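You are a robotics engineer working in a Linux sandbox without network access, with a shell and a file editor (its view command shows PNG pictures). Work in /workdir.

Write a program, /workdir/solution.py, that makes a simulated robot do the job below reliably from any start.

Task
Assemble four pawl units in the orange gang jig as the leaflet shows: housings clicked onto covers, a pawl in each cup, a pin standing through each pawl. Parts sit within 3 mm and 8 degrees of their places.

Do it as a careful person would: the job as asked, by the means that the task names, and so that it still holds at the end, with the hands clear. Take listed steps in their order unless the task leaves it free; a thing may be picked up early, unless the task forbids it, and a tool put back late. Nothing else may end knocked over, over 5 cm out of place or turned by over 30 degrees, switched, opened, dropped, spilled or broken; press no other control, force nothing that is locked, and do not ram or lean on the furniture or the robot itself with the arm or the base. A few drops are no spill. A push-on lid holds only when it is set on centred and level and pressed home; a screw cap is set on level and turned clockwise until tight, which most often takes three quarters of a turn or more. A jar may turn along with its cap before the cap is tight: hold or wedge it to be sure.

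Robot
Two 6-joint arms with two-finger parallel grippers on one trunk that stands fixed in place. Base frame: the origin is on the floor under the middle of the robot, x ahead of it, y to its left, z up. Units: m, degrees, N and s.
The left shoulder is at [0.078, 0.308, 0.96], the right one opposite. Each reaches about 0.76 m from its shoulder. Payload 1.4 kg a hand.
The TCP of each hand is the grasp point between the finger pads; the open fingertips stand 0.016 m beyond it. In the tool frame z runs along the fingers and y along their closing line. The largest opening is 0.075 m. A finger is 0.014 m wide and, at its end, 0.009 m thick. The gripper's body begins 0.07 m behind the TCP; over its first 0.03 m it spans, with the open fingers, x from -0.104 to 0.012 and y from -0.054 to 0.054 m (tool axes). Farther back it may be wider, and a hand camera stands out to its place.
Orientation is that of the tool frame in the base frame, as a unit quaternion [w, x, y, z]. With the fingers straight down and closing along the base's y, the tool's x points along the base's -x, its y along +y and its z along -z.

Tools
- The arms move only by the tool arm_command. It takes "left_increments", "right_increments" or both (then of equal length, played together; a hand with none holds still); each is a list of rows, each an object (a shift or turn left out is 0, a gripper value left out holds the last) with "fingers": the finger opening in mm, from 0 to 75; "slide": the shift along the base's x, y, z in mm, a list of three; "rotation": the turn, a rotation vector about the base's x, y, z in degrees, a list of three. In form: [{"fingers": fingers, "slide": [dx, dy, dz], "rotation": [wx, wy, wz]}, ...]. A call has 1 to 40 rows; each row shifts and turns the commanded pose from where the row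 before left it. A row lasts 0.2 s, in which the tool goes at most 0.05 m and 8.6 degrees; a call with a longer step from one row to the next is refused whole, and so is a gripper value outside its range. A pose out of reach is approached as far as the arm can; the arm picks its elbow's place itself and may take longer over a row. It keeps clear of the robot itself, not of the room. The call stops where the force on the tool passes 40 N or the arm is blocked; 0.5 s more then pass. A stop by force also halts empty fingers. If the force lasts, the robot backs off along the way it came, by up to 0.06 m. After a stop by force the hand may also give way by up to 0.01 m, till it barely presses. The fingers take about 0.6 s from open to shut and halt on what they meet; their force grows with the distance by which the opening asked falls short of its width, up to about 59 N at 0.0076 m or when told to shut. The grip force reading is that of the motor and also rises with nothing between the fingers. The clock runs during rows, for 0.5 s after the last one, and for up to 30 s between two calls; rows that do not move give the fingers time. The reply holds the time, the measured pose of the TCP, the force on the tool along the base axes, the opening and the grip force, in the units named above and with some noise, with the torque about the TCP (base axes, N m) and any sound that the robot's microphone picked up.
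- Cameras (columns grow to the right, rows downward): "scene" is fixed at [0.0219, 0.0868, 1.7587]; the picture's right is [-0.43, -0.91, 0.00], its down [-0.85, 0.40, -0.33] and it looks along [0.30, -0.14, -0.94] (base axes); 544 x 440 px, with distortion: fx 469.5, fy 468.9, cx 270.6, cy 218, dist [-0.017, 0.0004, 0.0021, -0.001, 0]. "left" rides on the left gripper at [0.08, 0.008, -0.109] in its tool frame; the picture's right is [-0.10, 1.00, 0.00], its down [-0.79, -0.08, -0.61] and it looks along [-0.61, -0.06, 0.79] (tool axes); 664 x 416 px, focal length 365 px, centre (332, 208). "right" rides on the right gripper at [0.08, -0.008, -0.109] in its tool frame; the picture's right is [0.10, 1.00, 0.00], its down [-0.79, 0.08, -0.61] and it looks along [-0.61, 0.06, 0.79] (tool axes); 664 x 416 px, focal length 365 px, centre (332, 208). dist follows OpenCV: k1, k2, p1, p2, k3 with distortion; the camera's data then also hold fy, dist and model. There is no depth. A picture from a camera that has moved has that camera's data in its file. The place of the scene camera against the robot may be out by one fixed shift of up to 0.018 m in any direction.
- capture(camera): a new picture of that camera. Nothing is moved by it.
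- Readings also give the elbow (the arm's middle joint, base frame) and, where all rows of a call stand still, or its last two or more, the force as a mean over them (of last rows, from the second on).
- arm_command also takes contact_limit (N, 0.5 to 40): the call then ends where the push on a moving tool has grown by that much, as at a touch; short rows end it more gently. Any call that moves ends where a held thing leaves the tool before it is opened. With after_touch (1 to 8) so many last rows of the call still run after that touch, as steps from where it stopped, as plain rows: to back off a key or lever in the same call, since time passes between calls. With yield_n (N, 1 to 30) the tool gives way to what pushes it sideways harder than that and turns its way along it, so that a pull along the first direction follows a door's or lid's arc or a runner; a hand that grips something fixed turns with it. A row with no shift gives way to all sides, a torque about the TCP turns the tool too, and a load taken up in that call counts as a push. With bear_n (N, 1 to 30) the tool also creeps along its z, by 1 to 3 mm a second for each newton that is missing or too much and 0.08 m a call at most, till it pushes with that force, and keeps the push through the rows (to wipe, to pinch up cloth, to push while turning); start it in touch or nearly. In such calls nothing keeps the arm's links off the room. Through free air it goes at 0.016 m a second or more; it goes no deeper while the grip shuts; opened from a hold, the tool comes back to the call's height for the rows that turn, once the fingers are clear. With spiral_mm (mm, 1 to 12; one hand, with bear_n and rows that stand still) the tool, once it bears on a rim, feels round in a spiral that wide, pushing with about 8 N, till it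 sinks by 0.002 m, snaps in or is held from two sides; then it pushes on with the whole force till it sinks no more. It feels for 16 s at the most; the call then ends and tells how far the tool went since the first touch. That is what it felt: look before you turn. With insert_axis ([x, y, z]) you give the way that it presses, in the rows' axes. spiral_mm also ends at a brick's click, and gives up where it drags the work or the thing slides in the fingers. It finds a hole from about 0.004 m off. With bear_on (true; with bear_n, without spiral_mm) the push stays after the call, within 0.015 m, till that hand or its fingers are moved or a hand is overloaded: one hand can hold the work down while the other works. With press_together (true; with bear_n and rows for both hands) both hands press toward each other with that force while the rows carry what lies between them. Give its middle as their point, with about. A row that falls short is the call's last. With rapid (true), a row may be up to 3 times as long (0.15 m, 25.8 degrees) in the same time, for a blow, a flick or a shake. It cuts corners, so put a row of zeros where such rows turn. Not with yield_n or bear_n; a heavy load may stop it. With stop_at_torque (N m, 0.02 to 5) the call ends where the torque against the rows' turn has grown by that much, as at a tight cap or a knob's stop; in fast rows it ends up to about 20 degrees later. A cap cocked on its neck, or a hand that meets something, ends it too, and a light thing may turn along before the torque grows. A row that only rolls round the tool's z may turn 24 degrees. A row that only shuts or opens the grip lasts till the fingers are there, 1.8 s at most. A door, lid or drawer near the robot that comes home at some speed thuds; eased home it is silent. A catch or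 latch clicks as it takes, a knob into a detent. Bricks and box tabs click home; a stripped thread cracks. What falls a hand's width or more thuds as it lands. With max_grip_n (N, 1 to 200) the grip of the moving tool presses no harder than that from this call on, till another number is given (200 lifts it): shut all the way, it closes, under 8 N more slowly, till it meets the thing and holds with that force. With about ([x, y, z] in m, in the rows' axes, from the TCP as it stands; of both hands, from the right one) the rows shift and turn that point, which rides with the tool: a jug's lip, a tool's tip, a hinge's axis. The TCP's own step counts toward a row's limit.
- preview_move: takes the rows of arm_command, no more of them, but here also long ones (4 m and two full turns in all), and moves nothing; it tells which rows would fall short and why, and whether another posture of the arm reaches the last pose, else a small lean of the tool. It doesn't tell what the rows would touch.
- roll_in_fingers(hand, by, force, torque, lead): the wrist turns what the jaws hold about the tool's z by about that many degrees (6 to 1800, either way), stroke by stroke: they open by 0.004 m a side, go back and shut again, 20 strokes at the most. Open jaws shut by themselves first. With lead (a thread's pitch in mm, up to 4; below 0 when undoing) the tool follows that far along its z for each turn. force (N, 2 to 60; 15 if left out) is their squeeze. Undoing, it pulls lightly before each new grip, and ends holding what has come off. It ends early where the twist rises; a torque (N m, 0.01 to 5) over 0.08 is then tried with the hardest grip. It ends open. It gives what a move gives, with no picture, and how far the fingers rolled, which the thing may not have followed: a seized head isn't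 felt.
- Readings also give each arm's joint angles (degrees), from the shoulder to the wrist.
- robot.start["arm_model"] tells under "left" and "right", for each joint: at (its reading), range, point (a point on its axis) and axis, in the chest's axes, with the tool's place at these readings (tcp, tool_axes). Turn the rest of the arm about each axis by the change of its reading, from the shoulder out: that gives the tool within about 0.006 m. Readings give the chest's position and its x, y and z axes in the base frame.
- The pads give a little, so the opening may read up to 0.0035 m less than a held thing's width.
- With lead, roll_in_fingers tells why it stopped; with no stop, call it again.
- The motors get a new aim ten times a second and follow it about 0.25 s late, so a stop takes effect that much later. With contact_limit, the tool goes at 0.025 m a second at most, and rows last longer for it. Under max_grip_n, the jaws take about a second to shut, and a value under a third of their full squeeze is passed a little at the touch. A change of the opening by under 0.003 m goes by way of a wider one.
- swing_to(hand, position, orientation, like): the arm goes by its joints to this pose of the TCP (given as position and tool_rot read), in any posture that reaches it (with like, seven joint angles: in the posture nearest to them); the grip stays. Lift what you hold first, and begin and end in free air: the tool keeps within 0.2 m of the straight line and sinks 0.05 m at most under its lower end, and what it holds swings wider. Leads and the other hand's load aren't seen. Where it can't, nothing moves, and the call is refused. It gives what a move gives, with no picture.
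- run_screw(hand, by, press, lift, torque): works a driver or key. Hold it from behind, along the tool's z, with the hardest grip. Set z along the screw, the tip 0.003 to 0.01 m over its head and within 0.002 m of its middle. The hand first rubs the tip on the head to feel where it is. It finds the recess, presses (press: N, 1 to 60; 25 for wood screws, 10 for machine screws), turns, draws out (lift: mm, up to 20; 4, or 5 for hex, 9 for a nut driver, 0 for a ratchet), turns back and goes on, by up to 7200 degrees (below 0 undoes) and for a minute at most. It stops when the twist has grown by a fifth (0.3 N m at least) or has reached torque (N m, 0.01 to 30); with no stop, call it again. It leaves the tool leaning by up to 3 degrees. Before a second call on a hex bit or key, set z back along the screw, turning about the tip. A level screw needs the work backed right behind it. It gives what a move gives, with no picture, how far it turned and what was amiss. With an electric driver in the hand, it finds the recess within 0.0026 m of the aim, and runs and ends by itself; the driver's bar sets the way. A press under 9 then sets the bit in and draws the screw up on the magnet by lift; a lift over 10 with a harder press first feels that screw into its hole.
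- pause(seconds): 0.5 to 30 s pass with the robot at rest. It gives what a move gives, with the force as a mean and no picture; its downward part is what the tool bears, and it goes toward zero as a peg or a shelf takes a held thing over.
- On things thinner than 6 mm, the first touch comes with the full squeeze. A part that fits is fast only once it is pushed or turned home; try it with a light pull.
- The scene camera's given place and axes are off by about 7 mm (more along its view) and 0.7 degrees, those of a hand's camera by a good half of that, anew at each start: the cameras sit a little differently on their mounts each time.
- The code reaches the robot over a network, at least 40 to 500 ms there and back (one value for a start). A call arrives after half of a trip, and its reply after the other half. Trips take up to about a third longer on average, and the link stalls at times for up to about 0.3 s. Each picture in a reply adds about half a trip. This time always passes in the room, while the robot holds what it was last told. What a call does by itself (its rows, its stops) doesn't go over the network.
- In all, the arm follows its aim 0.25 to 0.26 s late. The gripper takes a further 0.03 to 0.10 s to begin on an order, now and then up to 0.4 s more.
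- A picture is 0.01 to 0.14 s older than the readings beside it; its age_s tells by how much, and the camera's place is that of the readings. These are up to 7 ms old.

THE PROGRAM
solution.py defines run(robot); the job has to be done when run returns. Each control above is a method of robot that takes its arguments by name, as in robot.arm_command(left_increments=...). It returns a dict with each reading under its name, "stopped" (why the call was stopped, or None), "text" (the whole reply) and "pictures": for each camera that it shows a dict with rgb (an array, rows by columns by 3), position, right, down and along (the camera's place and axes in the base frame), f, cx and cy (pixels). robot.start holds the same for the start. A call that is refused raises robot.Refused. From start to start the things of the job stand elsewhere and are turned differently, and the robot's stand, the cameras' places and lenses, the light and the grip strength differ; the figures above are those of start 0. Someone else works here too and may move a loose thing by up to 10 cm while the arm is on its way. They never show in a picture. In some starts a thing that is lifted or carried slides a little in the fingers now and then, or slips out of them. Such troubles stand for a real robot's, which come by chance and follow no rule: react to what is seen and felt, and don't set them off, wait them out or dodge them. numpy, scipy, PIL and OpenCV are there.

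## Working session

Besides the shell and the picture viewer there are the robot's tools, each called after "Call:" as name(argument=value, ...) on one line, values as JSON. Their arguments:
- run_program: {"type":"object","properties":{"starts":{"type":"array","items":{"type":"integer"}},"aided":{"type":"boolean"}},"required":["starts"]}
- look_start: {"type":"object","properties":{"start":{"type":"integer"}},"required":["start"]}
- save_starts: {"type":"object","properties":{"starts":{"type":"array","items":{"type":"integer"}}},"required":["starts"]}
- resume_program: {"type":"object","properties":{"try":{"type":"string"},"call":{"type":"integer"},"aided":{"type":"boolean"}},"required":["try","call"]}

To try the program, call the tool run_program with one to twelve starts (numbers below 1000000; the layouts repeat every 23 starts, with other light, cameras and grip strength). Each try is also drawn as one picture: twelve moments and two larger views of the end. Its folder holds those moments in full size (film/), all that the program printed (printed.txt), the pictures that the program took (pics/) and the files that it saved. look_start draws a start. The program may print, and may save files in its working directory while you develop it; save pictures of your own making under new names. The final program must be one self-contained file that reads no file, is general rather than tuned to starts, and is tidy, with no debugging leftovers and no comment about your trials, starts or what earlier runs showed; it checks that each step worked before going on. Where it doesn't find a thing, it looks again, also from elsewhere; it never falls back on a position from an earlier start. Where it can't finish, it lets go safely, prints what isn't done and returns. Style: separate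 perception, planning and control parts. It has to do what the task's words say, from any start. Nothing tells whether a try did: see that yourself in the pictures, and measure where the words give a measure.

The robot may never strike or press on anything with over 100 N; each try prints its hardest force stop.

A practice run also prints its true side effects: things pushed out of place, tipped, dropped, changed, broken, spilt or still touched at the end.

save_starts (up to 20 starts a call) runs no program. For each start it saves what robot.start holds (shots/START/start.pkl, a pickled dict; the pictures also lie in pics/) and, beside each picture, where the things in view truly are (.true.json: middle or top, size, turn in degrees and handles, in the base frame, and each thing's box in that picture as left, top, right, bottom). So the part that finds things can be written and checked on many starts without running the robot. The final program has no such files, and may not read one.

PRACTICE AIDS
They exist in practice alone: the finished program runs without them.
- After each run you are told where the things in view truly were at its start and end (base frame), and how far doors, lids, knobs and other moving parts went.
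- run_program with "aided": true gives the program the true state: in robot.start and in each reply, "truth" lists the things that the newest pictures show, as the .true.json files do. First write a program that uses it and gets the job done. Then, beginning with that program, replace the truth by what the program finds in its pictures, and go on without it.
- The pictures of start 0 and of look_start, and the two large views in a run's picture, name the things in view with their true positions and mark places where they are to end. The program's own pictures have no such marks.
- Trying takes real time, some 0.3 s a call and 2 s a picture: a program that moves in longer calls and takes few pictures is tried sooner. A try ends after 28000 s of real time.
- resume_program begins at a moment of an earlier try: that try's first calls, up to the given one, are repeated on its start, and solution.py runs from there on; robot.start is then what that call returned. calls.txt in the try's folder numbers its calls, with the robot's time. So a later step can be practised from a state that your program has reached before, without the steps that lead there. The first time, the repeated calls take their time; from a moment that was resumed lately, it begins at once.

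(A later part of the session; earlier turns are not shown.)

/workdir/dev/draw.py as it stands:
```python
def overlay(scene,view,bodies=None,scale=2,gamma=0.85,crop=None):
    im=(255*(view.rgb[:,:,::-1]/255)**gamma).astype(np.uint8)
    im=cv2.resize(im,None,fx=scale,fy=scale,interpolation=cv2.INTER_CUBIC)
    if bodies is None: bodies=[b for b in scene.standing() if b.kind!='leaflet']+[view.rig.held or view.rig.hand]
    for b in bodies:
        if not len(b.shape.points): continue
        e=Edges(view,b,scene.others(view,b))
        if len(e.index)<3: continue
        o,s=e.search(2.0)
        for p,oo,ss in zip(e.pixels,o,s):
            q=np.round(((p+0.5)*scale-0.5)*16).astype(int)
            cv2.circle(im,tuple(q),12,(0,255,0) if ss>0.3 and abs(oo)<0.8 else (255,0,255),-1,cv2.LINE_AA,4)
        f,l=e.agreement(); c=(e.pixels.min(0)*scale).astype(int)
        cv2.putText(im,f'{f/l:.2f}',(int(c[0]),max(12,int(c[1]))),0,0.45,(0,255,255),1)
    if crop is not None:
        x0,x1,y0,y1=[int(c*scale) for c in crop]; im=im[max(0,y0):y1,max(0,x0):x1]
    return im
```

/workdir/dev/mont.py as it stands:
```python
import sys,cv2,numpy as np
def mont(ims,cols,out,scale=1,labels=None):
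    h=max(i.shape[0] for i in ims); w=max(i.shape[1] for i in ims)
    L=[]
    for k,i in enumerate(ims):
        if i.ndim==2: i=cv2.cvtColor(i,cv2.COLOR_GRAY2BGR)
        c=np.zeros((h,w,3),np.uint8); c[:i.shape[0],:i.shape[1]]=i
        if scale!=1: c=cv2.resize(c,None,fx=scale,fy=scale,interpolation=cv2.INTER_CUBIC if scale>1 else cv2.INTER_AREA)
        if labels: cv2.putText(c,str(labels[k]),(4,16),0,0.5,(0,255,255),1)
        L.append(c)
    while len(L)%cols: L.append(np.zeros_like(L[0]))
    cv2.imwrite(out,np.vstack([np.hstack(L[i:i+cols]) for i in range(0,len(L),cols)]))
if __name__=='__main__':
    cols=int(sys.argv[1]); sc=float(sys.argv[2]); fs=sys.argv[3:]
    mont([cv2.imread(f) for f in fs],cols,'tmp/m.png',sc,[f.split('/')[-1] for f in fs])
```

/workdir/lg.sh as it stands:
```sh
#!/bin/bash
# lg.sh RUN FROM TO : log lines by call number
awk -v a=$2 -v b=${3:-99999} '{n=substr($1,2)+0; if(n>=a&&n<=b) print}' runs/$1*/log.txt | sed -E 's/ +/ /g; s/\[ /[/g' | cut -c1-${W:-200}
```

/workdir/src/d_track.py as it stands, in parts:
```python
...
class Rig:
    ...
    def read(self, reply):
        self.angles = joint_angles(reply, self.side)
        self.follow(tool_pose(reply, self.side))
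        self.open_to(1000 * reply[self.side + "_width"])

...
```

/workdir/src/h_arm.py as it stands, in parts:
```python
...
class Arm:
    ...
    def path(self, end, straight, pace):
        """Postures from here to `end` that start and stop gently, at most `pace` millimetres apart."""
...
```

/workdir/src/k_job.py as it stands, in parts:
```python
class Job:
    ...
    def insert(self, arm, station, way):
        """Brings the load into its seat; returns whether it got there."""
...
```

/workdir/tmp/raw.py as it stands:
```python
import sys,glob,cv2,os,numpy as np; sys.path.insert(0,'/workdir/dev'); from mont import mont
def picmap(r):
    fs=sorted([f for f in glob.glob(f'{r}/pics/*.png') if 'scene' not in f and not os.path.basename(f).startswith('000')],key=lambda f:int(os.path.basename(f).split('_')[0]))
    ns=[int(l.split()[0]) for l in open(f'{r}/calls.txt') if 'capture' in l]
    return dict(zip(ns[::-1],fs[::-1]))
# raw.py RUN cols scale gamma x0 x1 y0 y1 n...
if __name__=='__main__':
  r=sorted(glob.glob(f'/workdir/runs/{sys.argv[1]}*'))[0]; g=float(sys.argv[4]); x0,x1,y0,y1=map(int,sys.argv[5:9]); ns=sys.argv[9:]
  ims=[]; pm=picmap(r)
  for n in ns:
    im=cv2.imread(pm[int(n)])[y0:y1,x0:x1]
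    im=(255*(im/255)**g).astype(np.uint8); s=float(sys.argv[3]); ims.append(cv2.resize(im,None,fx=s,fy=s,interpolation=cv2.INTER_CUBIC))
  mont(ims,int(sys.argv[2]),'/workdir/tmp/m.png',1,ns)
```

View /workdir/start0/pics/000_scene.png

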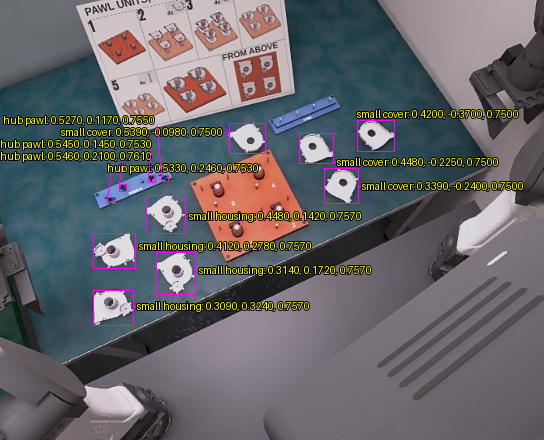

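```bash
cd /workdir && W=150 ./lg.sh 036_start96 614 1100 | grep -v "move \|adopt" | uniq | cut -c1-150 | head -170
```

```text
[614 1038s] look left 0.6s shift [0.62 0.28] han0.78/694 jig0.70/904 rac0.95/255 hou0.80/534 hou0.83/222 hou0.80/1207 hou0.81/423 paw0.92/27
[614 1038s] EXAMINED pawl [0.1 0.2 -0.6] yaw -0.8 tilt 0.9 [0.92 314.4 ] at [317. 79.]
[614 1038s] GRIP pin [545.3 -49.4 7. ] yaw -1.8 tilt 0.2 right True w 5 tip [0. 0.6 19.5] roll 0 goal [421. 75.6 40.6] yaw -106.8 tilt 0.3 lean 8 8
[618 1056s] fingers 12.9 12.8 jitter [0.7 0.3 0.8]
[619 1056s] look right 0.3s shift [1.15 0.08] han0.76/736 jig0.99/100 rac0.88/618 pin0.69/27 pin0.58/28 pin0.57/45
[621 1059s] look right 0.4s shift [1. 0.08] han0.81/736 jig0.98/85 rac0.84/570 pin0.78/36 pin0.76/58 pin0.45/56
[623 1061s] look right 0.3s shift [0.36 0.08] han0.73/736 jig0.99/134 rac0.85/531 pin0.79/63 pin0.64/56
[624 1063s] creep True n 1 from [0.7 0.8 3.4] to [0.1 0.7 0.6]
[625 1063s] look right 0.4s shift [0.52 0.1 ] han0.74/736 jig0.98/135 rac0.87/495 pin0.78/65 pin0.57/60
[629 1067s] creep True n 4 from [0.5 0.8 1.1] to [0. 0.6 0.3]
[630 1067s] look right 0.3s shift [0.51 0.05] han0.73/736 jig0.99/135 rac0.87/502 pin0.76/62 pin0.54/60
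[631 1069s] fingers 0 3.5 jitter [-1.3 -0.4 -2.7]
[632 1069s] look right 0.3s shift [1.34 0.07] pin0.36/14 jig0.98/130 rac0.89/453 pin0.82/10
[632 1069s] GRIPPED w 3.5 [-0. -0. 2.1 0. -0. -0.1]
[634 1072s] look right 0.7s shift [0.79 0.07] pin0.46/14 jig0.99/82 rac0.87/507 pin0.85/18
[634 1072s] PICKED pin w 3.5 inhand [-3.4 -0. 2.8 -0.2 21.9 -0.2]
[638 1088s] look right 1.0s shift [1.8 0.86] jig0.80/1229 hou0.80/1111 hou0.78/876 hou0.85/267 paw0.95/9 paw0.91/88
[640 1091s] look right 1.0s shift [1.86 0.27] jig0.80/1286 hou0.81/1238 hou0.78/1010 hou0.91/255 paw0.95/10 paw0.91/98
[657 1107s] creep True n 17 from [-0.5 -0.4 8.7] to [-1.4 -1.2 0.6]
[658 1107s] look right 0.7s shift [2.42 0.58] jig0.79/1253 hou0.82/1303 hou0.77/1087 hou0.90/210 paw0.94/22 paw0.89/103
[658 1107s] DOWN [3.1 0.2 -1.6] yaw -0.1 tilt 1.1 inhand [-12.5 -0.1 31.4] w 3.5
[660 1110s] creep True n 2 from [-1.3 -1.3 -1.2] to [0.3 0.9 1.2]
[661 1110s] look right 0.8s shift [0.55 0.25] jig0.79/1268 hou0.83/1305 hou0.77/1081 hou0.94/225 paw0.92/105
[663 1113s] creep True n 2 from [0.9 1.8 1.5] to [-0.2 -0. 1.2]
[664 1113s] look right 1.0s shift [0.44 0.12] jig0.80/1253 hou0.82/1299 hou0.78/1068 hou0.95/222 paw0.99/10 paw0.91/99
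[665 1116s] creep True n 1 from [-0.5 -0.5 0.9] to [-0.1 0.2 1.7]
[666 1116s] look right 0.9s shift [0.13 0.02] jig0.79/1261 hou0.82/1282 hou0.76/1075 hou0.93/228 paw0.90/107
[680 1129s] creep False n 14 from [-0.1 0.2 11.6] to [-0.5 0. 6.6]
[681 1129s] look right 0.7s shift [1.12 0.31] jig0.80/1237 hou0.83/1333 hou0.77/1121 hou0.94/198 paw0.90/103
[681 1129s] DOWN [0.6 -0.2 5.9] yaw -1.2 tilt 1.1 inhand [-12.5 -0.1 31.4] w 3.5
[683 1132s] creep True n 2 from [0. 0. -4.] to [0.1 0.2 -0. ]
[684 1132s] look right 0.7s shift [0.29 0.08] jig0.81/1259 hou0.82/1313 hou0.76/1080 hou0.95/213 paw0.92/106
[701 1147s] creep False n 17 from [0. 0.4 9.6] to [-0.1 1.7 7.8]
[702 1147s] look right 0.8s shift [1.7 0.37] jig0.80/1252 hou0.83/1331 hou0.77/1122 hou0.95/204 paw0.92/107
[702 1147s] DOWN [-0.6 -0.2 6.2] yaw -1.7 tilt 1.5 inhand [-12.5 -0.1 31.4] w 3.5
[707 1153s] creep True n 5 from [0. 0. -3.6] to [0.2 1.1 1.2]
[708 1153s] look right 1.1s shift [1.51 0.13] jig0.80/1274 hou0.82/1330 hou0.78/1097 hou0.95/222 paw0.93/108
[713 1159s] creep True n 5 from [-0.2 1.7 -0.3] to [-0.6 0. 0.7]
[714 1159s] look right 0.8s shift [0.5 0.11] jig0.80/1277 hou0.82/1325 hou0.77/1059 hou0.91/216 paw0.98/10 paw0.92/103
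[739 1182s] creep False n 25 from [-0.5 -0.3 10.1] to [0.4 2.2 10.4]
[740 1182s] look right 0.8s shift [1.58 0.38] jig0.80/1287 hou0.82/1335 hou0.78/1070 hou0.94/216 paw0.94/107
[740 1182s] DOWN [-1.4 -0.3 8.7] yaw -1.7 tilt 3.5 inhand [-12.5 -0.1 31.4] w 3.5
[767 1207s] creep True n 27 from [0. 0. -11.1] to [-0.8 0.5 -0.3]
[768 1207s] look right 1.2s shift [1.82 0.36] jig0.81/1317 hou0.79/1310 hou0.77/997 hou0.90/252 paw1.00/11 paw0.94/104
[770 1211s] look right 1.2s shift [1.96 0.32] jig0.83/1283 hou0.83/1249 hou0.78/1009 hou0.94/192 paw0.93/100
[775 1217s] creep True n 5 from [0.1 -1.4 -2.5] to [0.2 -1.4 -0.2]
[776 1217s] look right 1.2s shift [0.41 0.09] jig0.82/1262 hou0.83/1231 hou0.78/975 hou0.91/189 paw0.99/10 paw0.93/98
[784 1225s] creep True n 8 from [1.4 -1.9 1.1] to [-0.3 0.1 0.3]
[785 1225s] look right 1.1s shift [0.23 0.19] jig0.81/1275 hou0.83/1241 hou0.78/1032 hou0.92/234 paw0.98/13 paw0.93/98
[794 1235s] creep True n 9 from [-0. -0.3 8.8] to [-0.2 -0.2 0.3]
[795 1235s] look right 1.1s shift [2.12 0.35] jig0.82/1250 hou0.83/1309 hou0.78/1088 hou0.94/195 paw0.98/13 paw0.92/101
[795 1235s] DOWN [1.2 0.3 -1.5] yaw -0.2 tilt 1.2 inhand [-12.5 -0.1 31.4] w 3.5
[815 1254s] creep False n 20 from [-0.1 -0.6 8.8] to [-0.2 0.5 3.6]
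[816 1254s] look right 0.7s shift [0.74 0.24] jig0.78/1215 hou0.83/1339 hou0.78/1147 hou0.92/204 paw0.90/107
[816 1254s] DOWN [-0.2 0.2 3.7] yaw -0.3 tilt 0.7 inhand [-12.5 -0.1 31.4] w 3.5
[817 1257s] fingers 12.9 12.5 jitter [0.1 0.2 1.2]
[819 1259s] look right 0.9s shift [1.51 0.32] han0.88/708 jig0.85/1304 hou0.82/1146 hou0.78/926 hou0.93/237 paw0.89/51 paw0.95/93
[821 1269s] fingers 75 75.2 jitter [-0.2 -0.4 -0.4]
[822 1269s] look right 1.0s shift [0.26 0.22] han0.85/679 jig0.62/789 rac0.91/183 str0.86/312 hou0.84/477 hou0.73/1066 hou0.76/452 hou0.63/888 paw0.50
[824 1275s] look right 0.9s shift [0.49 0.2 ] han0.79/688 jig0.69/616 rac0.94/264 hou0.82/1034 hou0.80/1027 hou0.89/198 paw0.90/75 paw0.83/84
[826 1279s] look right 1.0s shift [0.61 0.25] han0.81/688 jig0.64/629 rac0.96/537 str0.89/297 hou0.80/886 hou0.76/1000 hou0.87/179 hou0.69/183 paw0.70
[829 1288s] look right 1.2s shift [0.52 0.32] han0.83/688 jig0.48/594 str0.91/105 hou0.80/642 hou0.87/1003 hou0.82/986 hou0.66/252 paw0.40/108 paw0.68
[829 1288s] EXAMINED pin NONE
[829 1288s] EXAMINED pawl [-0.7 1. -0.5] yaw 2.7 tilt 1.1 [0.66 376.09] at [421. 74.]
[829 1288s] TROUBLE a pin does not sit well
[832 1311s] look left 0.9s shift [0.42 0.09] han0.83/694 jig0.76/617 rac0.83/618 str0.88/213 hou0.79/1123 hou0.81/1125 hou0.93/179 hou0.83/36 paw0.88/
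[834 1316s] look left 1.1s shift [0.23 0.1 ] han0.86/694 jig0.63/769 rac0.96/120 str0.89/210 hou0.86/762 hou0.86/1189 hou0.77/530 hou0.60/840 paw0.65/
[834 1316s] SEARCHED pin [420. 74. 41.] []
[834 1316s] GRIP pin [544.1 -92.7 6.9] yaw -1.7 tilt 0.1 right True w 5 tip [0. 0. 19.5] roll 0 goal [317.2 79.6 41.4] yaw -31.6 tilt 0.4 lean 0 0
[838 1336s] fingers 12.9 13.0 jitter [-0.1 -0.2 -0.4]
[839 1336s] look right 0.5s shift [1.62 0.1 ] han0.82/734 jig0.97/18 rac0.80/1292 pin0.40/60 pin0.36/54 pin0.41/56
[841 1339s] look right 0.5s shift [0.74 0.08] han0.79/731 rac0.79/1364 pin0.37/77 pin0.31/58 pin0.43/61
[843 1341s] look right 0.7s shift [1.79 0.3 ] han0.73/731 rac0.80/1421 pin0.35/87 pin0.33/74 pin0.18/72
[845 1344s] creep True n 2 from [-1.4 -0.3 -2.1] to [0. 0.7 -0.1]
[846 1344s] look right 0.7s shift [0.34 0.05] han0.73/731 rac0.79/1426 pin0.37/86 pin0.28/72 pin0.23/71
[847 1347s] fingers 0 3.3 jitter [0.4 0.2 1.2]
[848 1347s] look right 0.4s shift [1.39 0.17] pin0.21/20 rac0.79/1452 pin0.35/86 pin0.36/70
[848 1347s] GRIPPED w 3.3 [-0.1 -0. -1.5 -0. -0.2 -0.5]
[850 1350s] look right 0.9s shift [4.75 0.55] pin0.30/37 jig0.92/63 rac0.80/1279 pin0.42/57 pin0.43/50
[850 1350s] PICKED pin w 3.3 inhand [-0.1 -0. -1.5 0. -0.2 -0.5]
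[853 1360s] look right 1.0s shift [1.42 0.33] pin0.00/11 jig0.78/1156 rac0.98/405 hou0.66/357 hou0.77/27 hou0.84/906 hou0.64/990 paw0.89/72 paw0.92/99
[855 1364s] look right 1.4s shift [0.64 0.19] pin0.62/24 jig0.74/1104 rac0.99/156 hou0.65/324 hou0.81/39 hou0.83/877 hou0.68/1017 paw0.89/72 paw0.69/4
[856 1366s] creep True n 1 from [0.6 1. 2.6] to [-0.1 0.2 0.3]
[857 1366s] look right 1.3s shift [0.52 0.12] pin0.73/30 jig0.74/1106 rac1.00/120 hou0.66/324 hou0.64/27 hou0.82/854 hou0.68/1035 paw0.90/75 paw0.81/4
[861 1372s] creep True n 4 from [-3.1 0.7 2. ] to [-0.5 -0.2 0.7]
[862 1372s] look right 1.4s shift [0.3 0.11] pin0.73/25 jig0.73/1112 rac0.99/180 hou0.65/339 hou0.72/21 hou0.83/893 hou0.70/1051 paw0.91/77 paw0.69/42
[874 1384s] creep True n 12 from [0.1 -0.1 9. ] to [0.2 0.4 0.5]
[875 1384s] look right 1.5s shift [1.06 0.23] pin0.75/20 jig0.73/1085 rac0.99/69 hou0.66/240 hou0.52/42 hou0.82/857 hou0.71/1055 paw0.83/81 paw0.82/24
[875 1384s] DOWN [0.1 0.2 0.2] yaw 0.0 tilt 3.5 inhand [1.5 0.7 38. ] w 3.6
[893 1402s] creep True n 18 from [0. -0.2 10.6] to [-0.5 0.4 0.1]
[894 1402s] look right 0.8s shift [0.66 0.1 ] jig0.74/1092 hou0.64/150 hou0.63/45 hou0.79/817 hou0.74/1073 paw0.86/77 paw0.75/45
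[894 1402s] DOWN [0.3 -0.3 0.1] yaw 0.0 tilt 3.2 inhand [1.5 0.7 38. ] w 3.6
[895 1404s] fingers 12.9 12.8 jitter [-0. 0.2 1. ]
[897 1407s] look right 1.0s shift [1.21 0.21] han0.80/695 jig0.73/1167 rac0.99/330 hou0.71/324 hou0.69/234 hou0.82/888 hou0.69/1014 paw0.93/71 paw0.79
[899 1413s] fingers 75 74.9 jitter [0.2 0.5 -0.4]
[900 1413s] look right 0.9s shift [1. 0.36] han0.87/659 jig0.65/985 str0.85/102 hou0.71/492 hou0.82/510 hou0.78/1157 hou0.77/477 paw0.72/96 paw0.88/26
[902 1420s] look right 0.9s shift [1.73 0.21] han0.83/689 jig0.62/957 rac0.93/219 hou0.76/715 hou0.80/147 hou0.84/1215 hou0.59/717 paw0.71/66 paw0.89/
[902 1420s] EXAMINED pin [0.2 -0.1 0.4] yaw -0.3 tilt 1.5 [0.81 59.53] at [318. 80.]
[902 1420s] EXAMINED pawl [0.4 -0.3 -0.4] yaw -0.6 tilt 0.4 [0.86 285.22] at [318. 79.]
[902 1420s] GRIP pin [542.7 -136.6 6.8] yaw -1.7 tilt 0.8 right True w 5 tip [0.3 -0.5 19.5] roll 0 goal [420.4 74.4 40.8] yaw 29.8 tilt 0.4 lean 7 8
[906 1440s] fingers 12.9 13.2 jitter [0.8 0.5 1. ]
[907 1440s] look right 0.4s shift [1.43 0.18] han0.83/735 rac0.82/1176 pin0.53/45 pin0.66/49
[909 1443s] look right 0.4s shift [1.24 0.17] han0.78/735 rac0.83/1226 pin0.49/56 pin0.68/53
[911 1445s] look right 0.4s shift [0.56 0.09] han0.75/735 rac0.84/1162 pin0.47/62 pin0.53/57
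[932 1464s] creep True n 21 from [0.9 -0.7 4.8] to [-0.4 0.1 -0.7]
[933 1464s] look right 0.4s shift [1.78 0.26] han0.74/735 rac0.83/1177 pin0.41/62 pin0.64/64
[934 1466s] fingers 0 3.6 jitter [0.2 0. -0.3]
[935 1466s] look right 0.7s shift [2.45 0.29] pin0.43/17 rac0.86/1235 pin0.47/62
[935 1466s] GRIPPED w 3.6 [0.1 0.1 -1.2 0.2 -0.4 -0.2]
[937 1470s] look right 0.7s shift [0.92 0.1 ] pin0.22/22 rac0.86/1183 pin0.60/49
[937 1470s] PICKED pin w 3.6 inhand [0. 0.1 -1.3 0.2 -0.3 -0.2]
[940 1476s] look right 0.8s shift [1.11 0.31] pin0.10/15 jig0.75/1054 hou0.90/984 hou0.89/1028 hou0.91/312 hou0.79/150 paw0.86/60 paw0.70/92
[942 1479s] look right 1.3s shift [0.92 0.13] pin0.72/41 jig0.78/939 hou0.91/1036 hou0.85/1075 hou0.90/354 hou0.75/135 paw0.90/58 paw0.77/85
[946 1484s] creep True n 4 from [1.3 0.2 2.7] to [-0.2 0.1 0.2]
[947 1484s] look right 1.3s shift [0.35 0.08] pin0.81/35 jig0.79/956 hou0.91/1044 hou0.83/1085 hou0.92/357 hou0.76/138 paw0.78/57 paw0.79/81
[963 1500s] creep True n 16 from [-0. -0.2 8.7] to [-0.6 0.3 0.5]
[964 1500s] look right 0.8s shift [1.16 0.2 ] pin0.82/21 jig0.78/947 hou0.91/1105 hou0.83/1136 hou0.93/330 hou0.78/126 paw0.81/58 paw0.72/74
[964 1500s] DOWN [-0.8 0.1 -0.7] yaw 0.0 tilt 4.3 inhand [-2.5 1.1 38. ] w 3.6
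[972 1508s] creep True n 8 from [-1.2 0.5 -0.3] to [0.1 0.5 0.8]
[973 1508s] look right 0.8s shift [0.65 0.18] pin0.66/21 jig0.77/970 hou0.91/1113 hou0.84/1138 hou0.93/321 hou0.77/123 paw0.82/60 paw0.34/68
[981 1517s] creep True n 8 from [0. -0.3 10. ] to [0.3 0.5 -0.4]
[982 1517s] look right 0.8s shift [0.8 0.29] jig0.80/941 hou0.90/1145 hou0.81/1173 hou0.94/306 hou0.74/105 paw0.82/54 paw0.66/41
[982 1517s] DOWN [-0.1 -0.4 -0.9] yaw -0.1 tilt 5.2 inhand [-2.4 1.1 38.1] w 3.6
[983 1520s] fingers 12.9 12.6 jitter [-0.1 -0.1 -0.5]
[985 1522s] look right 0.9s shift [2.01 0.66] han0.81/738 jig0.72/1084 hou0.84/1034 hou0.87/1088 hou0.84/354 hou0.48/144 paw0.86/62 paw0.57/96
[987 1531s] fingers 75 75.0 jitter [-0.2 -0.3 -0.6]
[988 1531s] look right 1.0s shift [0.18 0.2 ] han0.84/677 jig0.62/783 rac0.89/171 str0.88/300 hou0.85/480 hou0.60/1057 hou0.84/408 hou0.74/888 paw0.84
[990 1537s] look right 0.7s shift [0.81 0.2 ] han0.78/693 jig0.61/599 rac0.94/249 hou0.83/1155 hou0.77/1004 hou0.79/345 paw0.85/117 paw0.59/78
[990 1537s] EXAMINED pin [0.4 0.4 -0.2] yaw -0.2 tilt 1.5 [0.77 61.92] at [420. 74.]
[990 1537s] EXAMINED pawl [0.2 0.4 -0.7] yaw -0.5 tilt 0.7 [0.62 242.96] at [420. 75.]
[990 1537s] GRIP pin [541.7 -180.3 6.9] yaw -1.7 tilt 0.4 right True w 5 tip [1.3 1.3 19.9] roll 0 goal [320.3 179.2 41.6] yaw 58.5 tilt 0.4 lean 24 2
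[994 1552s] fingers 12.9 13.1 jitter [-0.1 0. 0.3]
[995 1552s] look right 0.5s shift [1.75 0.32] han0.77/735 jig0.67/330 rac0.81/1099 pin0.33/73 hou0.70/75 hou0.72/108
[997 1556s] look right 0.4s shift [1.1 0.17] han0.85/735 jig0.67/297 rac0.81/1075 pin0.36/84 hou0.55/21 hou0.73/96
[999 1558s] look right 0.5s shift [0.86 0.07] han0.86/735 jig0.65/264 rac0.83/1028 pin0.31/89 hou0.70/63
[1003 1562s] creep True n 4 from [-0.3 -0.1 3.1] to [0.5 -0.3 0. ]
[1004 1562s] look right 0.4s shift [0.1 0.08] han0.86/735 jig0.67/264 rac0.80/1017 pin0.28/88 hou0.68/57
[1005 1564s] fingers 0 3.8 jitter [0.7 0. 0.2]
[1006 1564s] look right 0.3s shift [1.3 0.21] pin0.10/32 jig0.66/261 rac0.82/1000 hou0.61/54
[1006 1564s] GRIPPED w 3.8 [-0.7 0. 0.1 0.1 -0.4 0.1]
[1008 1568s] look right 0.9s shift [1.33 0.16] pin0.80/82 jig0.69/327 rac0.80/1121 hou0.75/72 hou0.78/108
[1008 1568s] PICKED pin w 3.8 inhand [1. 0.1 0.8 1.4 -4.5 -0.7]
[1011 1575s] look right 0.8s shift [2.24 0.55] pin0.39/86 jig0.89/136 hou0.84/816 paw0.87/40
[1013 1578s] look right 1.1s shift [0.81 0.25] pin0.40/68 jig0.95/206 hou0.74/283 hou0.86/847 paw0.80/21 paw0.80/50
[1037 1600s] creep True n 24 from [3.4 -6. 2.4] to [-0.6 -0. 0.4]
[1038 1600s] look right 1.0s shift [2.08 0.37] pin0.29/69 jig0.90/188 hou0.77/286 hou0.85/847 paw0.42/22 paw0.82/48
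[1046 1608s] creep True n 8 from [0.5 -1.4 -1.9] to [-0.2 -0.4 1. ]
[1047 1608s] look right 0.8s shift [0.76 0.17] pin0.33/73 jig0.89/176 hou0.76/243 hou0.85/847 paw0.52/28
[1059 1620s] creep True n 12 from [0.6 -0.8 1.2] to [-0.4 -0.3 -0.4]
[1060 1620s] look right 0.6s shift [0.45 0.08] pin0.27/64 jig0.90/180 hou0.77/269 hou0.85/857 paw0.78/27 paw0.75/27
[1074 1633s] creep True n 14 from [-0.2 -0.5 7.3] to [-0.8 -1. -0.6]
[1075 1633s] look right 0.5s shift [1.76 0.38] pin0.24/44 jig0.89/211 hou0.74/432 hou0.74/70 hou0.80/896 paw0.20/14 paw0.84/87
[1075 1633s] DOWN [-2.4 -0.5 -1.7] yaw -0.6 tilt 1.4 inhand [11.4 0.9 33.1] w 3.8
[1080 1638s] creep True n 5 from [0.3 -2. -1.4] to [-0.2 -0.1 -1.7]
[1081 1638s] look right 0.3s shift [0.63 0.19] pin0.39/40 jig0.94/206 hou0.73/413 hou0.84/63 hou0.81/889 paw0.62/15 paw0.85/72
[1083 1640s] creep True n 2 from [-0.7 -0.8 -2.3] to [-0.5 -0.3 -1.7]
[1084 1640s] look right 0.3s shift [0.15 0.06] pin0.44/41 jig0.96/203 hou0.72/403 hou0.78/37 hou0.81/905 paw0.75/22 paw0.85/70
```

```bash
cd /workdir && python3 tmp/raw.py 036_start96 8 2.6 0.9 290 370 65 205 632 634 638 640 658 664 848 850 853 855 857 862 935 937 940 942 947 964 1006 1008 1011 1013 1038 1060
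```

```text
(no output)
```

View /workdir/tmp/m.png

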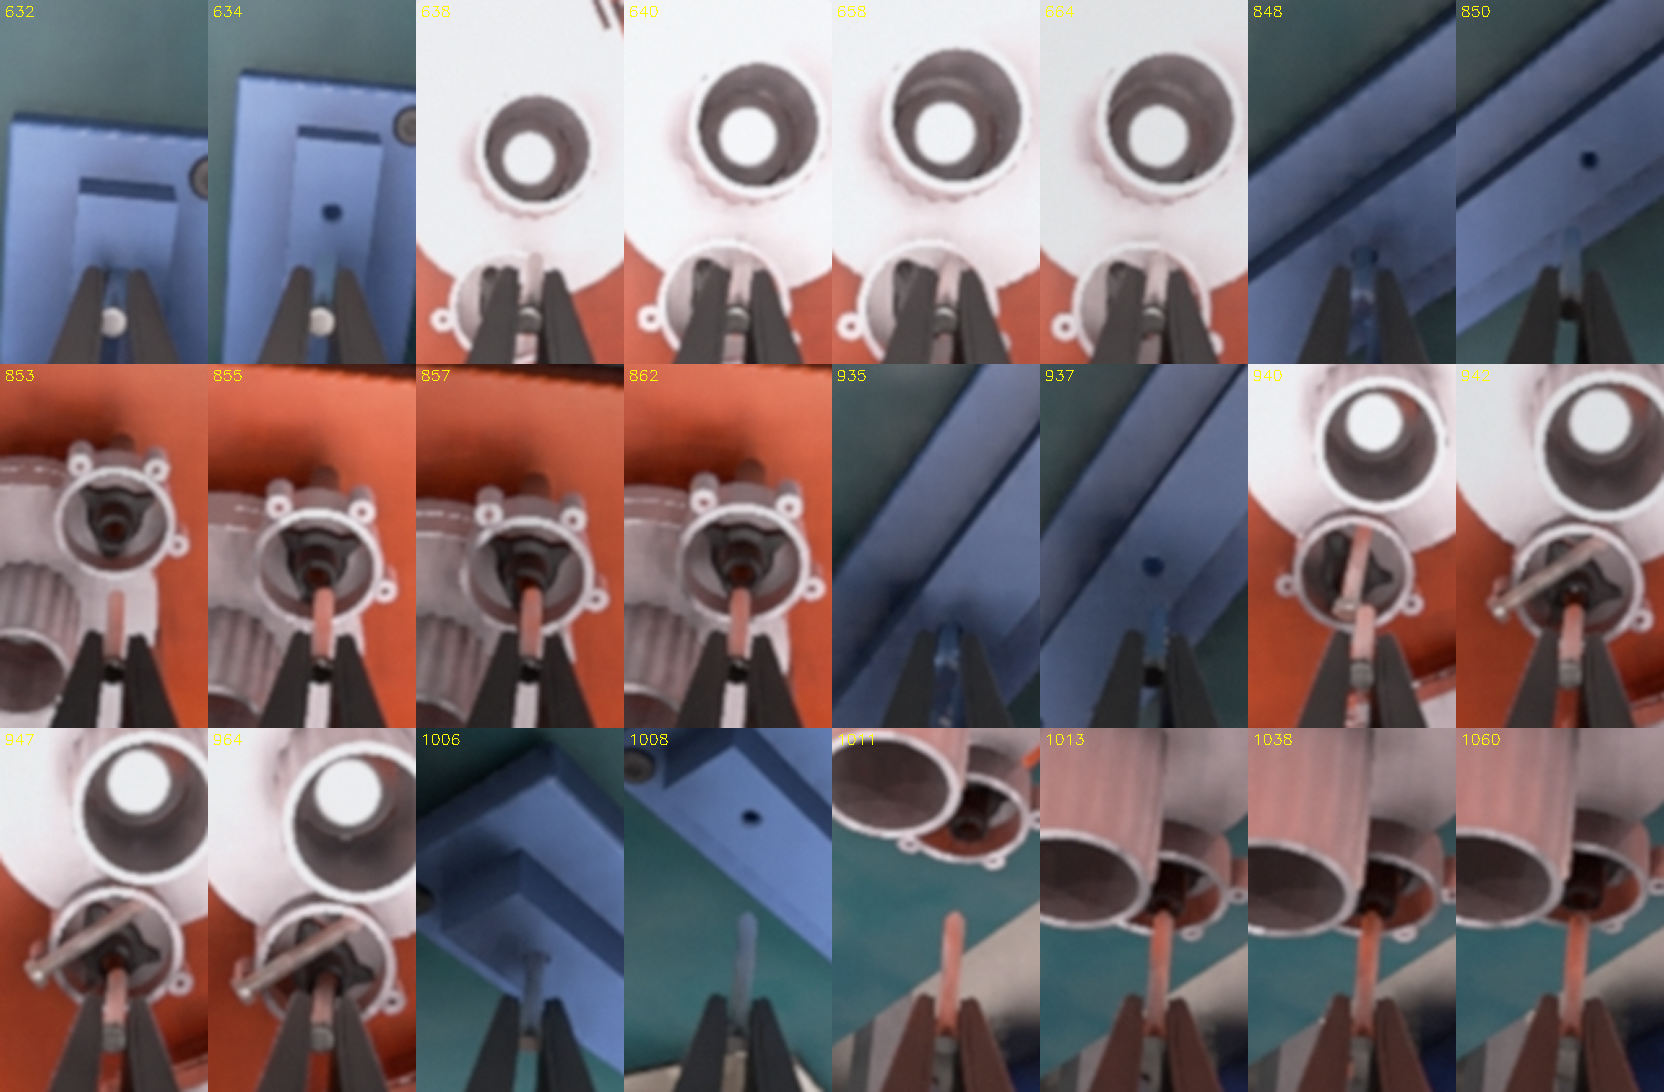

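```bash
cd /workdir && r=runs/036_start96; sed -n 628,636p $r/calls.txt | cut -c1-250; ls $r | grep -v "^ck" ; ls $r | grep -c "^ck"; python3 -c "
import sys; sys.path.insert(0,'tmp')
from raw import picmap
pm=picmap('$r'); print(pm[632]); print(open(pm[632].replace('.png','.json')).read()[:700])"; cat dev/lib.py; for s in 94 96 110 112; do echo == $s; W=130 ./lg.sh 036_start$s 0 | grep "TWIST\|EXAMINED pawl\|EXAMINED pin" | cut -c1-110; done
```

```text
628 1066.2 s arm_command
629 1067.0 s arm_command
630 1067.1 s capture
631 1068.9 s arm_command
632 1069.0 s capture
633 1071.8 s arm_command
634 1071.9 s capture
635 1075.2 s arm_command
636 1084.1 s arm_command
calls.txt
film
film.png
log.txt
ov
pics
printed.txt
raw.pkl
solution.py
state.pkl
56
runs/036_start96/pics/687_right.png
{"position": [0.5288, 0.036, 0.9034], "right": [0.9928, 0.1117, 0.0436], "down": [0.0756, -0.8652, 0.4956], "along": [0.0931, -0.4888, -0.8674], "f": 364.9, "cx": 332.0, "cy": 208.0, "age_s": 0.035}
import sys,pickle,os,glob,json,time
sys.path.insert(0,'/workdir/dev')
for _f in sorted(glob.glob('/workdir/src/*.py')):
    exec(compile(open(_f).read(),_f,'exec'))
from mont import mont
np.set_printoptions(precision=2,suppress=True,linewidth=170)
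exec(open('/workdir/dev/draw.py').read())
== 94
[395 780s] EXAMINED pawl [0.1 -0.1 -0.7] yaw -0.2 tilt 0.7 [0.91 302.03] at [359. -58.]
[472 894s] EXAMINED pawl [0.6 -0.3 -0.5] yaw -0.4 tilt 1.0 [0.96 319.81] at [356. 41.]
[539 988s] EXAMINED pawl [0.4 -0.3 -0.6] yaw -0.3 tilt 0.5 [0.94 320.66] at [253. 40.]
[599 1075s] EXAMINED pawl [1. -0.8 -0.7] yaw -0.7 tilt 0.3 [0.91 319.43] at [255. -61.]
[688 1219s] EXAMINED pin [0.1 -0.3 -0.6] yaw -0.1 tilt 0.6 [0.84 58.72] at [358. -58.]
[688 1219s] EXAMINED pawl [0.2 0. -0.5] yaw -6.6 tilt 0.1 [0.94 295.23] at [358. -58.]
[688 1219s] TWIST 0
[720 1300s] EXAMINED pin NONE
[720 1300s] EXAMINED pawl [0. 0. -0.6] yaw 1.6 tilt 0.7 [0.84 516.9 ] at [357. -60.]
[1140 1817s] TWIST 0
[1162 1864s] EXAMINED pawl [0.2 -0.1 -0.6] yaw -3.1 tilt 0.2 [0.84 318.43] at [358. -58.]
[1397 2201s] EXAMINED pin [0.4 0. -0.1] yaw 0.6 tilt 1.6 [0.83 61.65] at [355. 40.]
[1397 2201s] EXAMINED pawl [0.4 0.1 -0.5] yaw 1.2 tilt 0.5 [0.96 277.15] at [356. 40.]
[1495 2342s] EXAMINED pin [0.3 0.3 -0.1] yaw -1.0 tilt 0.8 [0.78 55.58] at [255. -60.]
[1495 2342s] EXAMINED pawl [0. 0.4 -0.5] yaw -4.9 tilt 0.6 [0.94 312.48] at [255. -60.]
[1857 3309s] EXAMINED pin [0.4 0.1 -0.2] yaw -0.5 tilt 0.7 [0.85 54.66] at [355. 40.]
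[1857 3309s] EXAMINED pawl [0.4 0. -0.6] yaw 1.3 tilt 0.7 [0.9 288.57] at [355. 40.]
[1863 3329s] EXAMINED pin [0.2 0.3 -0.2] yaw 0.1 tilt 1.3 [0.88 73.62] at [255. -60.]
[1863 3329s] EXAMINED pawl [-0. 0.4 -0.5] yaw -5.3 tilt 0.7 [0.84 271.09] at [255. -60.]
[1863 3329s] TWIST 2
[1886 3384s] EXAMINED pin [0.3 0.3 0. ] yaw -0.2 tilt 1.1 [0.78 51.91] at [255. -60.]
[1886 3384s] EXAMINED pawl [0.2 0.6 -0.5] yaw -2.6 tilt 0.2 [0.94 311.62] at [254. -60.]
== 96
[334 616s] EXAMINED pawl [0.1 0.2 -0.6] yaw 1.2 tilt 1.1 [0.94 314.79] at [421. 76.]
[384 699s] EXAMINED pawl [-0.4 -0.7 -0.6] yaw 0.1 tilt 0.8 [0.95 314.8 ] at [320. 178.]
[433 772s] EXAMINED pawl [1.4 -0.4 -0.6] yaw 4.3 tilt 0.5 [0.9 311.77] at [424. 176.]
[614 1038s] EXAMINED pawl [0.1 0.2 -0.6] yaw -0.8 tilt 0.9 [0.92 314.4 ] at [317. 79.]
[829 1288s] EXAMINED pin NONE
[829 1288s] EXAMINED pawl [-0.7 1. -0.5] yaw 2.7 tilt 1.1 [0.66 376.09] at [421. 74.]
[902 1420s] EXAMINED pin [0.2 -0.1 0.4] yaw -0.3 tilt 1.5 [0.81 59.53] at [318. 80.]
[902 1420s] EXAMINED pawl [0.4 -0.3 -0.4] yaw -0.6 tilt 0.4 [0.86 285.22] at [318. 79.]
[990 1537s] EXAMINED pin [0.4 0.4 -0.2] yaw -0.2 tilt 1.5 [0.77 61.92] at [420. 74.]
[990 1537s] EXAMINED pawl [0.2 0.4 -0.7] yaw -0.5 tilt 0.7 [0.62 242.96] at [420. 75.]
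[1124 1691s] EXAMINED pin [0.5 -0.8 -0.4] yaw 0.7 tilt 3.9 [0.77 72.83] at [319. 178.]
[1124 1691s] EXAMINED pawl [0.5 -0.5 -0.6] yaw 1.6 tilt 0.5 [0.92 248.03] at [320. 178.]
[1567 2844s] EXAMINED pin [0.3 0.3 -0.3] yaw -0.2 tilt 1.0 [0.82 60.24] at [420. 74.]
[1567 2844s] EXAMINED pawl [0.3 0.4 -0.5] yaw -0.5 tilt 0.6 [0.76 232.99] at [420. 74.]
[1574 2867s] EXAMINED pin [0. -0.2 0.4] yaw -0.4 tilt 0.7 [0.84 56.42] at [317. 80.]
[1574 2867s] EXAMINED pawl [0.4 -0.4 -0.7] yaw -0.3 tilt 0.2 [0.82 286.21] at [317. 80.]
[1581 2893s] EXAMINED pin [0.4 -0.3 0.4] yaw 0.2 tilt 2.1 [0.8 60.63] at [319. 178.]
[1581 2893s] EXAMINED pawl [0.4 -0.5 -0.5] yaw 1.3 tilt 0.6 [0.87 275.47] at [319. 178.]
== 110
[366 679s] EXAMINED pawl [0.3 0.5 -0.6] yaw -3.3 tilt 0.7 [0.96 323.17] at [402. 94.]
[423 762s] EXAMINED pawl [-0.2 0.7 -0.6] yaw -2.4 tilt 0.6 [0.97 323.03] at [297. 192.]
[516 914s] EXAMINED pawl [0.1 0.9 -0.8] yaw -0.4 tilt 0.8 [0.96 312.21] at [401. 194.]
[616 1077s] EXAMINED pawl [0.9 1. -0.6] yaw -0.5 tilt 0.3 [0.97 313.35] at [298. 92.]
[967 1443s] EXAMINED pin [0.1 -0.1 -0.3] yaw -0.4 tilt 0.9 [0.91 58.81] at [402. 94.]
[967 1443s] EXAMINED pawl [-0.3 -0.1 -0.5] yaw -10.3 tilt 0.5 [0.75 228.34] at [402. 94.]
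[967 1443s] TWIST 0
[992 1496s] EXAMINED pin [-0.4 0.3 -0.6] yaw 0.1 tilt 1.7 [0.91 50.58] at [402. 94.]
[992 1496s] EXAMINED pawl [-0.4 0.1 -0.5] yaw -12.2 tilt 0.3 [0.92 257.39] at [402. 94.]
[992 1496s] TWIST 0
[1015 1550s] EXAMINED pin [0.1 0.3 -0. ] yaw 0.4 tilt 1.0 [0.91 45.28] at [402. 94.]
[1015 1550s] EXAMINED pawl [0. -0. -0.6] yaw 0.2 tilt 0.6 [0.92 257.7 ] at [402. 95.]
[1107 1674s] EXAMINED pin [-0.1 0. 0.1] yaw -1.3 tilt 1.0 [0.77 60.65] at [299. 93.]
[1107 1674s] EXAMINED pawl [0. 0.1 -0.4] yaw -0.2 tilt 0.6 [0.89 282.54] at [299. 93.]
[1189 1797s] EXAMINED pin [0.4 0.6 -0.2] yaw 0.6 tilt 1.6 [0.87 58.7 ] at [297. 192.]
[1189 1797s] EXAMINED pawl [0.4 0.4 -0.6] yaw -0.9 tilt 1.0 [0.82 271.69] at [297. 192.]
[1723 2311s] EXAMINED pin NONE
[1723 2311s] EXAMINED pawl [0.6 -2.1 -0.6] yaw -1.1 tilt 0.3 [0.92 455.35] at [400. 193.]
[2078 3190s] EXAMINED pin [-0.1 0.1 0.2] yaw -0.2 tilt 0.3 [0.88 70.34] at [402. 95.]
[2078 3190s] EXAMINED pawl [-0.1 0. -0.5] yaw 0.2 tilt 0.4 [0.9 278.77] at [402. 95.]
[2084 3209s] EXAMINED pin [-0. 0.2 -0. ] yaw -0.2 tilt 0.8 [0.94 64.48] at [299. 92.]
[2084 3209s] EXAMINED pawl [-0. 0.1 -0.5] yaw -0.9 tilt 0.5 [0.93 275.65] at [299. 92.]
[2091 3230s] EXAMINED pin [0.4 0.4 -0.3] yaw 0.5 tilt 2.0 [0.87 64.19] at [296. 192.]
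[2091 3230s] EXAMINED pawl [0.4 0.4 -0.5] yaw -0.2 tilt 0.9 [0.88 284.65] at [296. 192.]
== 112
[305 643s] EXAMINED pawl [-0. 0.1 -0.4] yaw 0.6 tilt 0.8 [0.94 296.07] at [465. 77.]
[368 753s] EXAMINED pawl [-0.2 0.5 -0.7] yaw -0.5 tilt 0.9 [0.84 486.33] at [358. -21.]
[595 1275s] EXAMINED pawl [0. -0. -0.7] yaw -0.0 tilt 0.7 [0.95 318.89] at [361. 80.]
[702 1445s] EXAMINED pin [0.5 -0.2 -0.2] yaw 0.5 tilt 1.8 [0.79 62.8 ] at [359. -19.]
[702 1445s] EXAMINED pawl [0.7 0. -0.6] yaw -6.9 tilt 0.6 [0.85 270.94] at [359. -19.]
[702 1445s] TWIST 2
[724 1508s] EXAMINED pin [0.4 0.5 -0.4] yaw -0.4 tilt 1.0 [0.76 57.55] at [359. -19.]
[724 1508s] EXAMINED pawl [0. -0.1 -0.5] yaw -25.4 tilt 0.5 [0.89 292.95] at [360. -18.]
[724 1508s] TWIST 2
[747 1570s] EXAMINED pin [-0.2 0.4 -0.2] yaw -0.1 tilt 1.0 [0.86 48.72] at [360. -18.]
[747 1570s] EXAMINED pawl [0.1 0.2 -0.6] yaw 18.1 tilt 0.4 [0.93 296.02] at [359. -18.]
[747 1570s] TWIST 2
[771 1635s] EXAMINED pin [0.6 0.4 0.3] yaw 0.1 tilt 1.4 [0.74 64.84] at [359. -18.]
[771 1635s] EXAMINED pawl [0.3 -0.2 -0.6] yaw -12.3 tilt 0.1 [0.9 292.08] at [360. -17.]
[846 1756s] EXAMINED pin [0.1 -0.3 -0.3] yaw -0.0 tilt 0.9 [0.8 52.33] at [361. 82.]
[846 1756s] EXAMINED pawl [0.1 0. -0.5] yaw -0.6 tilt 0.2 [0.94 263.78] at [362. 82.]
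[1087 2088s] EXAMINED pin NONE
[1087 2088s] EXAMINED pawl [-1.1 -0.6 -0.7] yaw -5.3 tilt 0.8 [0.77 400.59] at [466. 79.]
[1089 2101s] TWIST 1
[1289 2386s] EXAMINED pin [0.3 0.1 0.4] yaw 0.4 tilt 1.7 [0.89 65.04] at [467. 80.]
[1289 2386s] EXAMINED pawl [0.3 0.5 -0.6] yaw -4.3 tilt 0.3 [0.82 228.45] at [466. 80.]
[1297 2413s] EXAMINED pin [0.4 0.5 -0.1] yaw -0.1 tilt 2.1 [0.91 53.69] at [466. 80.]
[1297 2413s] EXAMINED pawl [0.3 0.5 -0.5] yaw -4.9 tilt 0.7 [0.92 293.09] at [466. 80.]
[1304 2436s] EXAMINED pin [-0.2 0.2 -0.6] yaw -0.9 tilt 0.6 [0.88 78.21] at [360. -17.]
[1304 2436s] EXAMINED pawl [0.2 -0.1 -0.4] yaw -12.3 tilt 0.6 [0.85 288.87] at [360. -17.]
[1313 2466s] EXAMINED pin [0.1 0.2 -0.1] yaw 0.0 tilt 0.6 [0.84 64.12] at [361. 82.]
[1313 2466s] EXAMINED pawl [0. 0. -0.6] yaw -0.9 tilt 0.6 [0.91 292.9 ] at [361. 82.]
```

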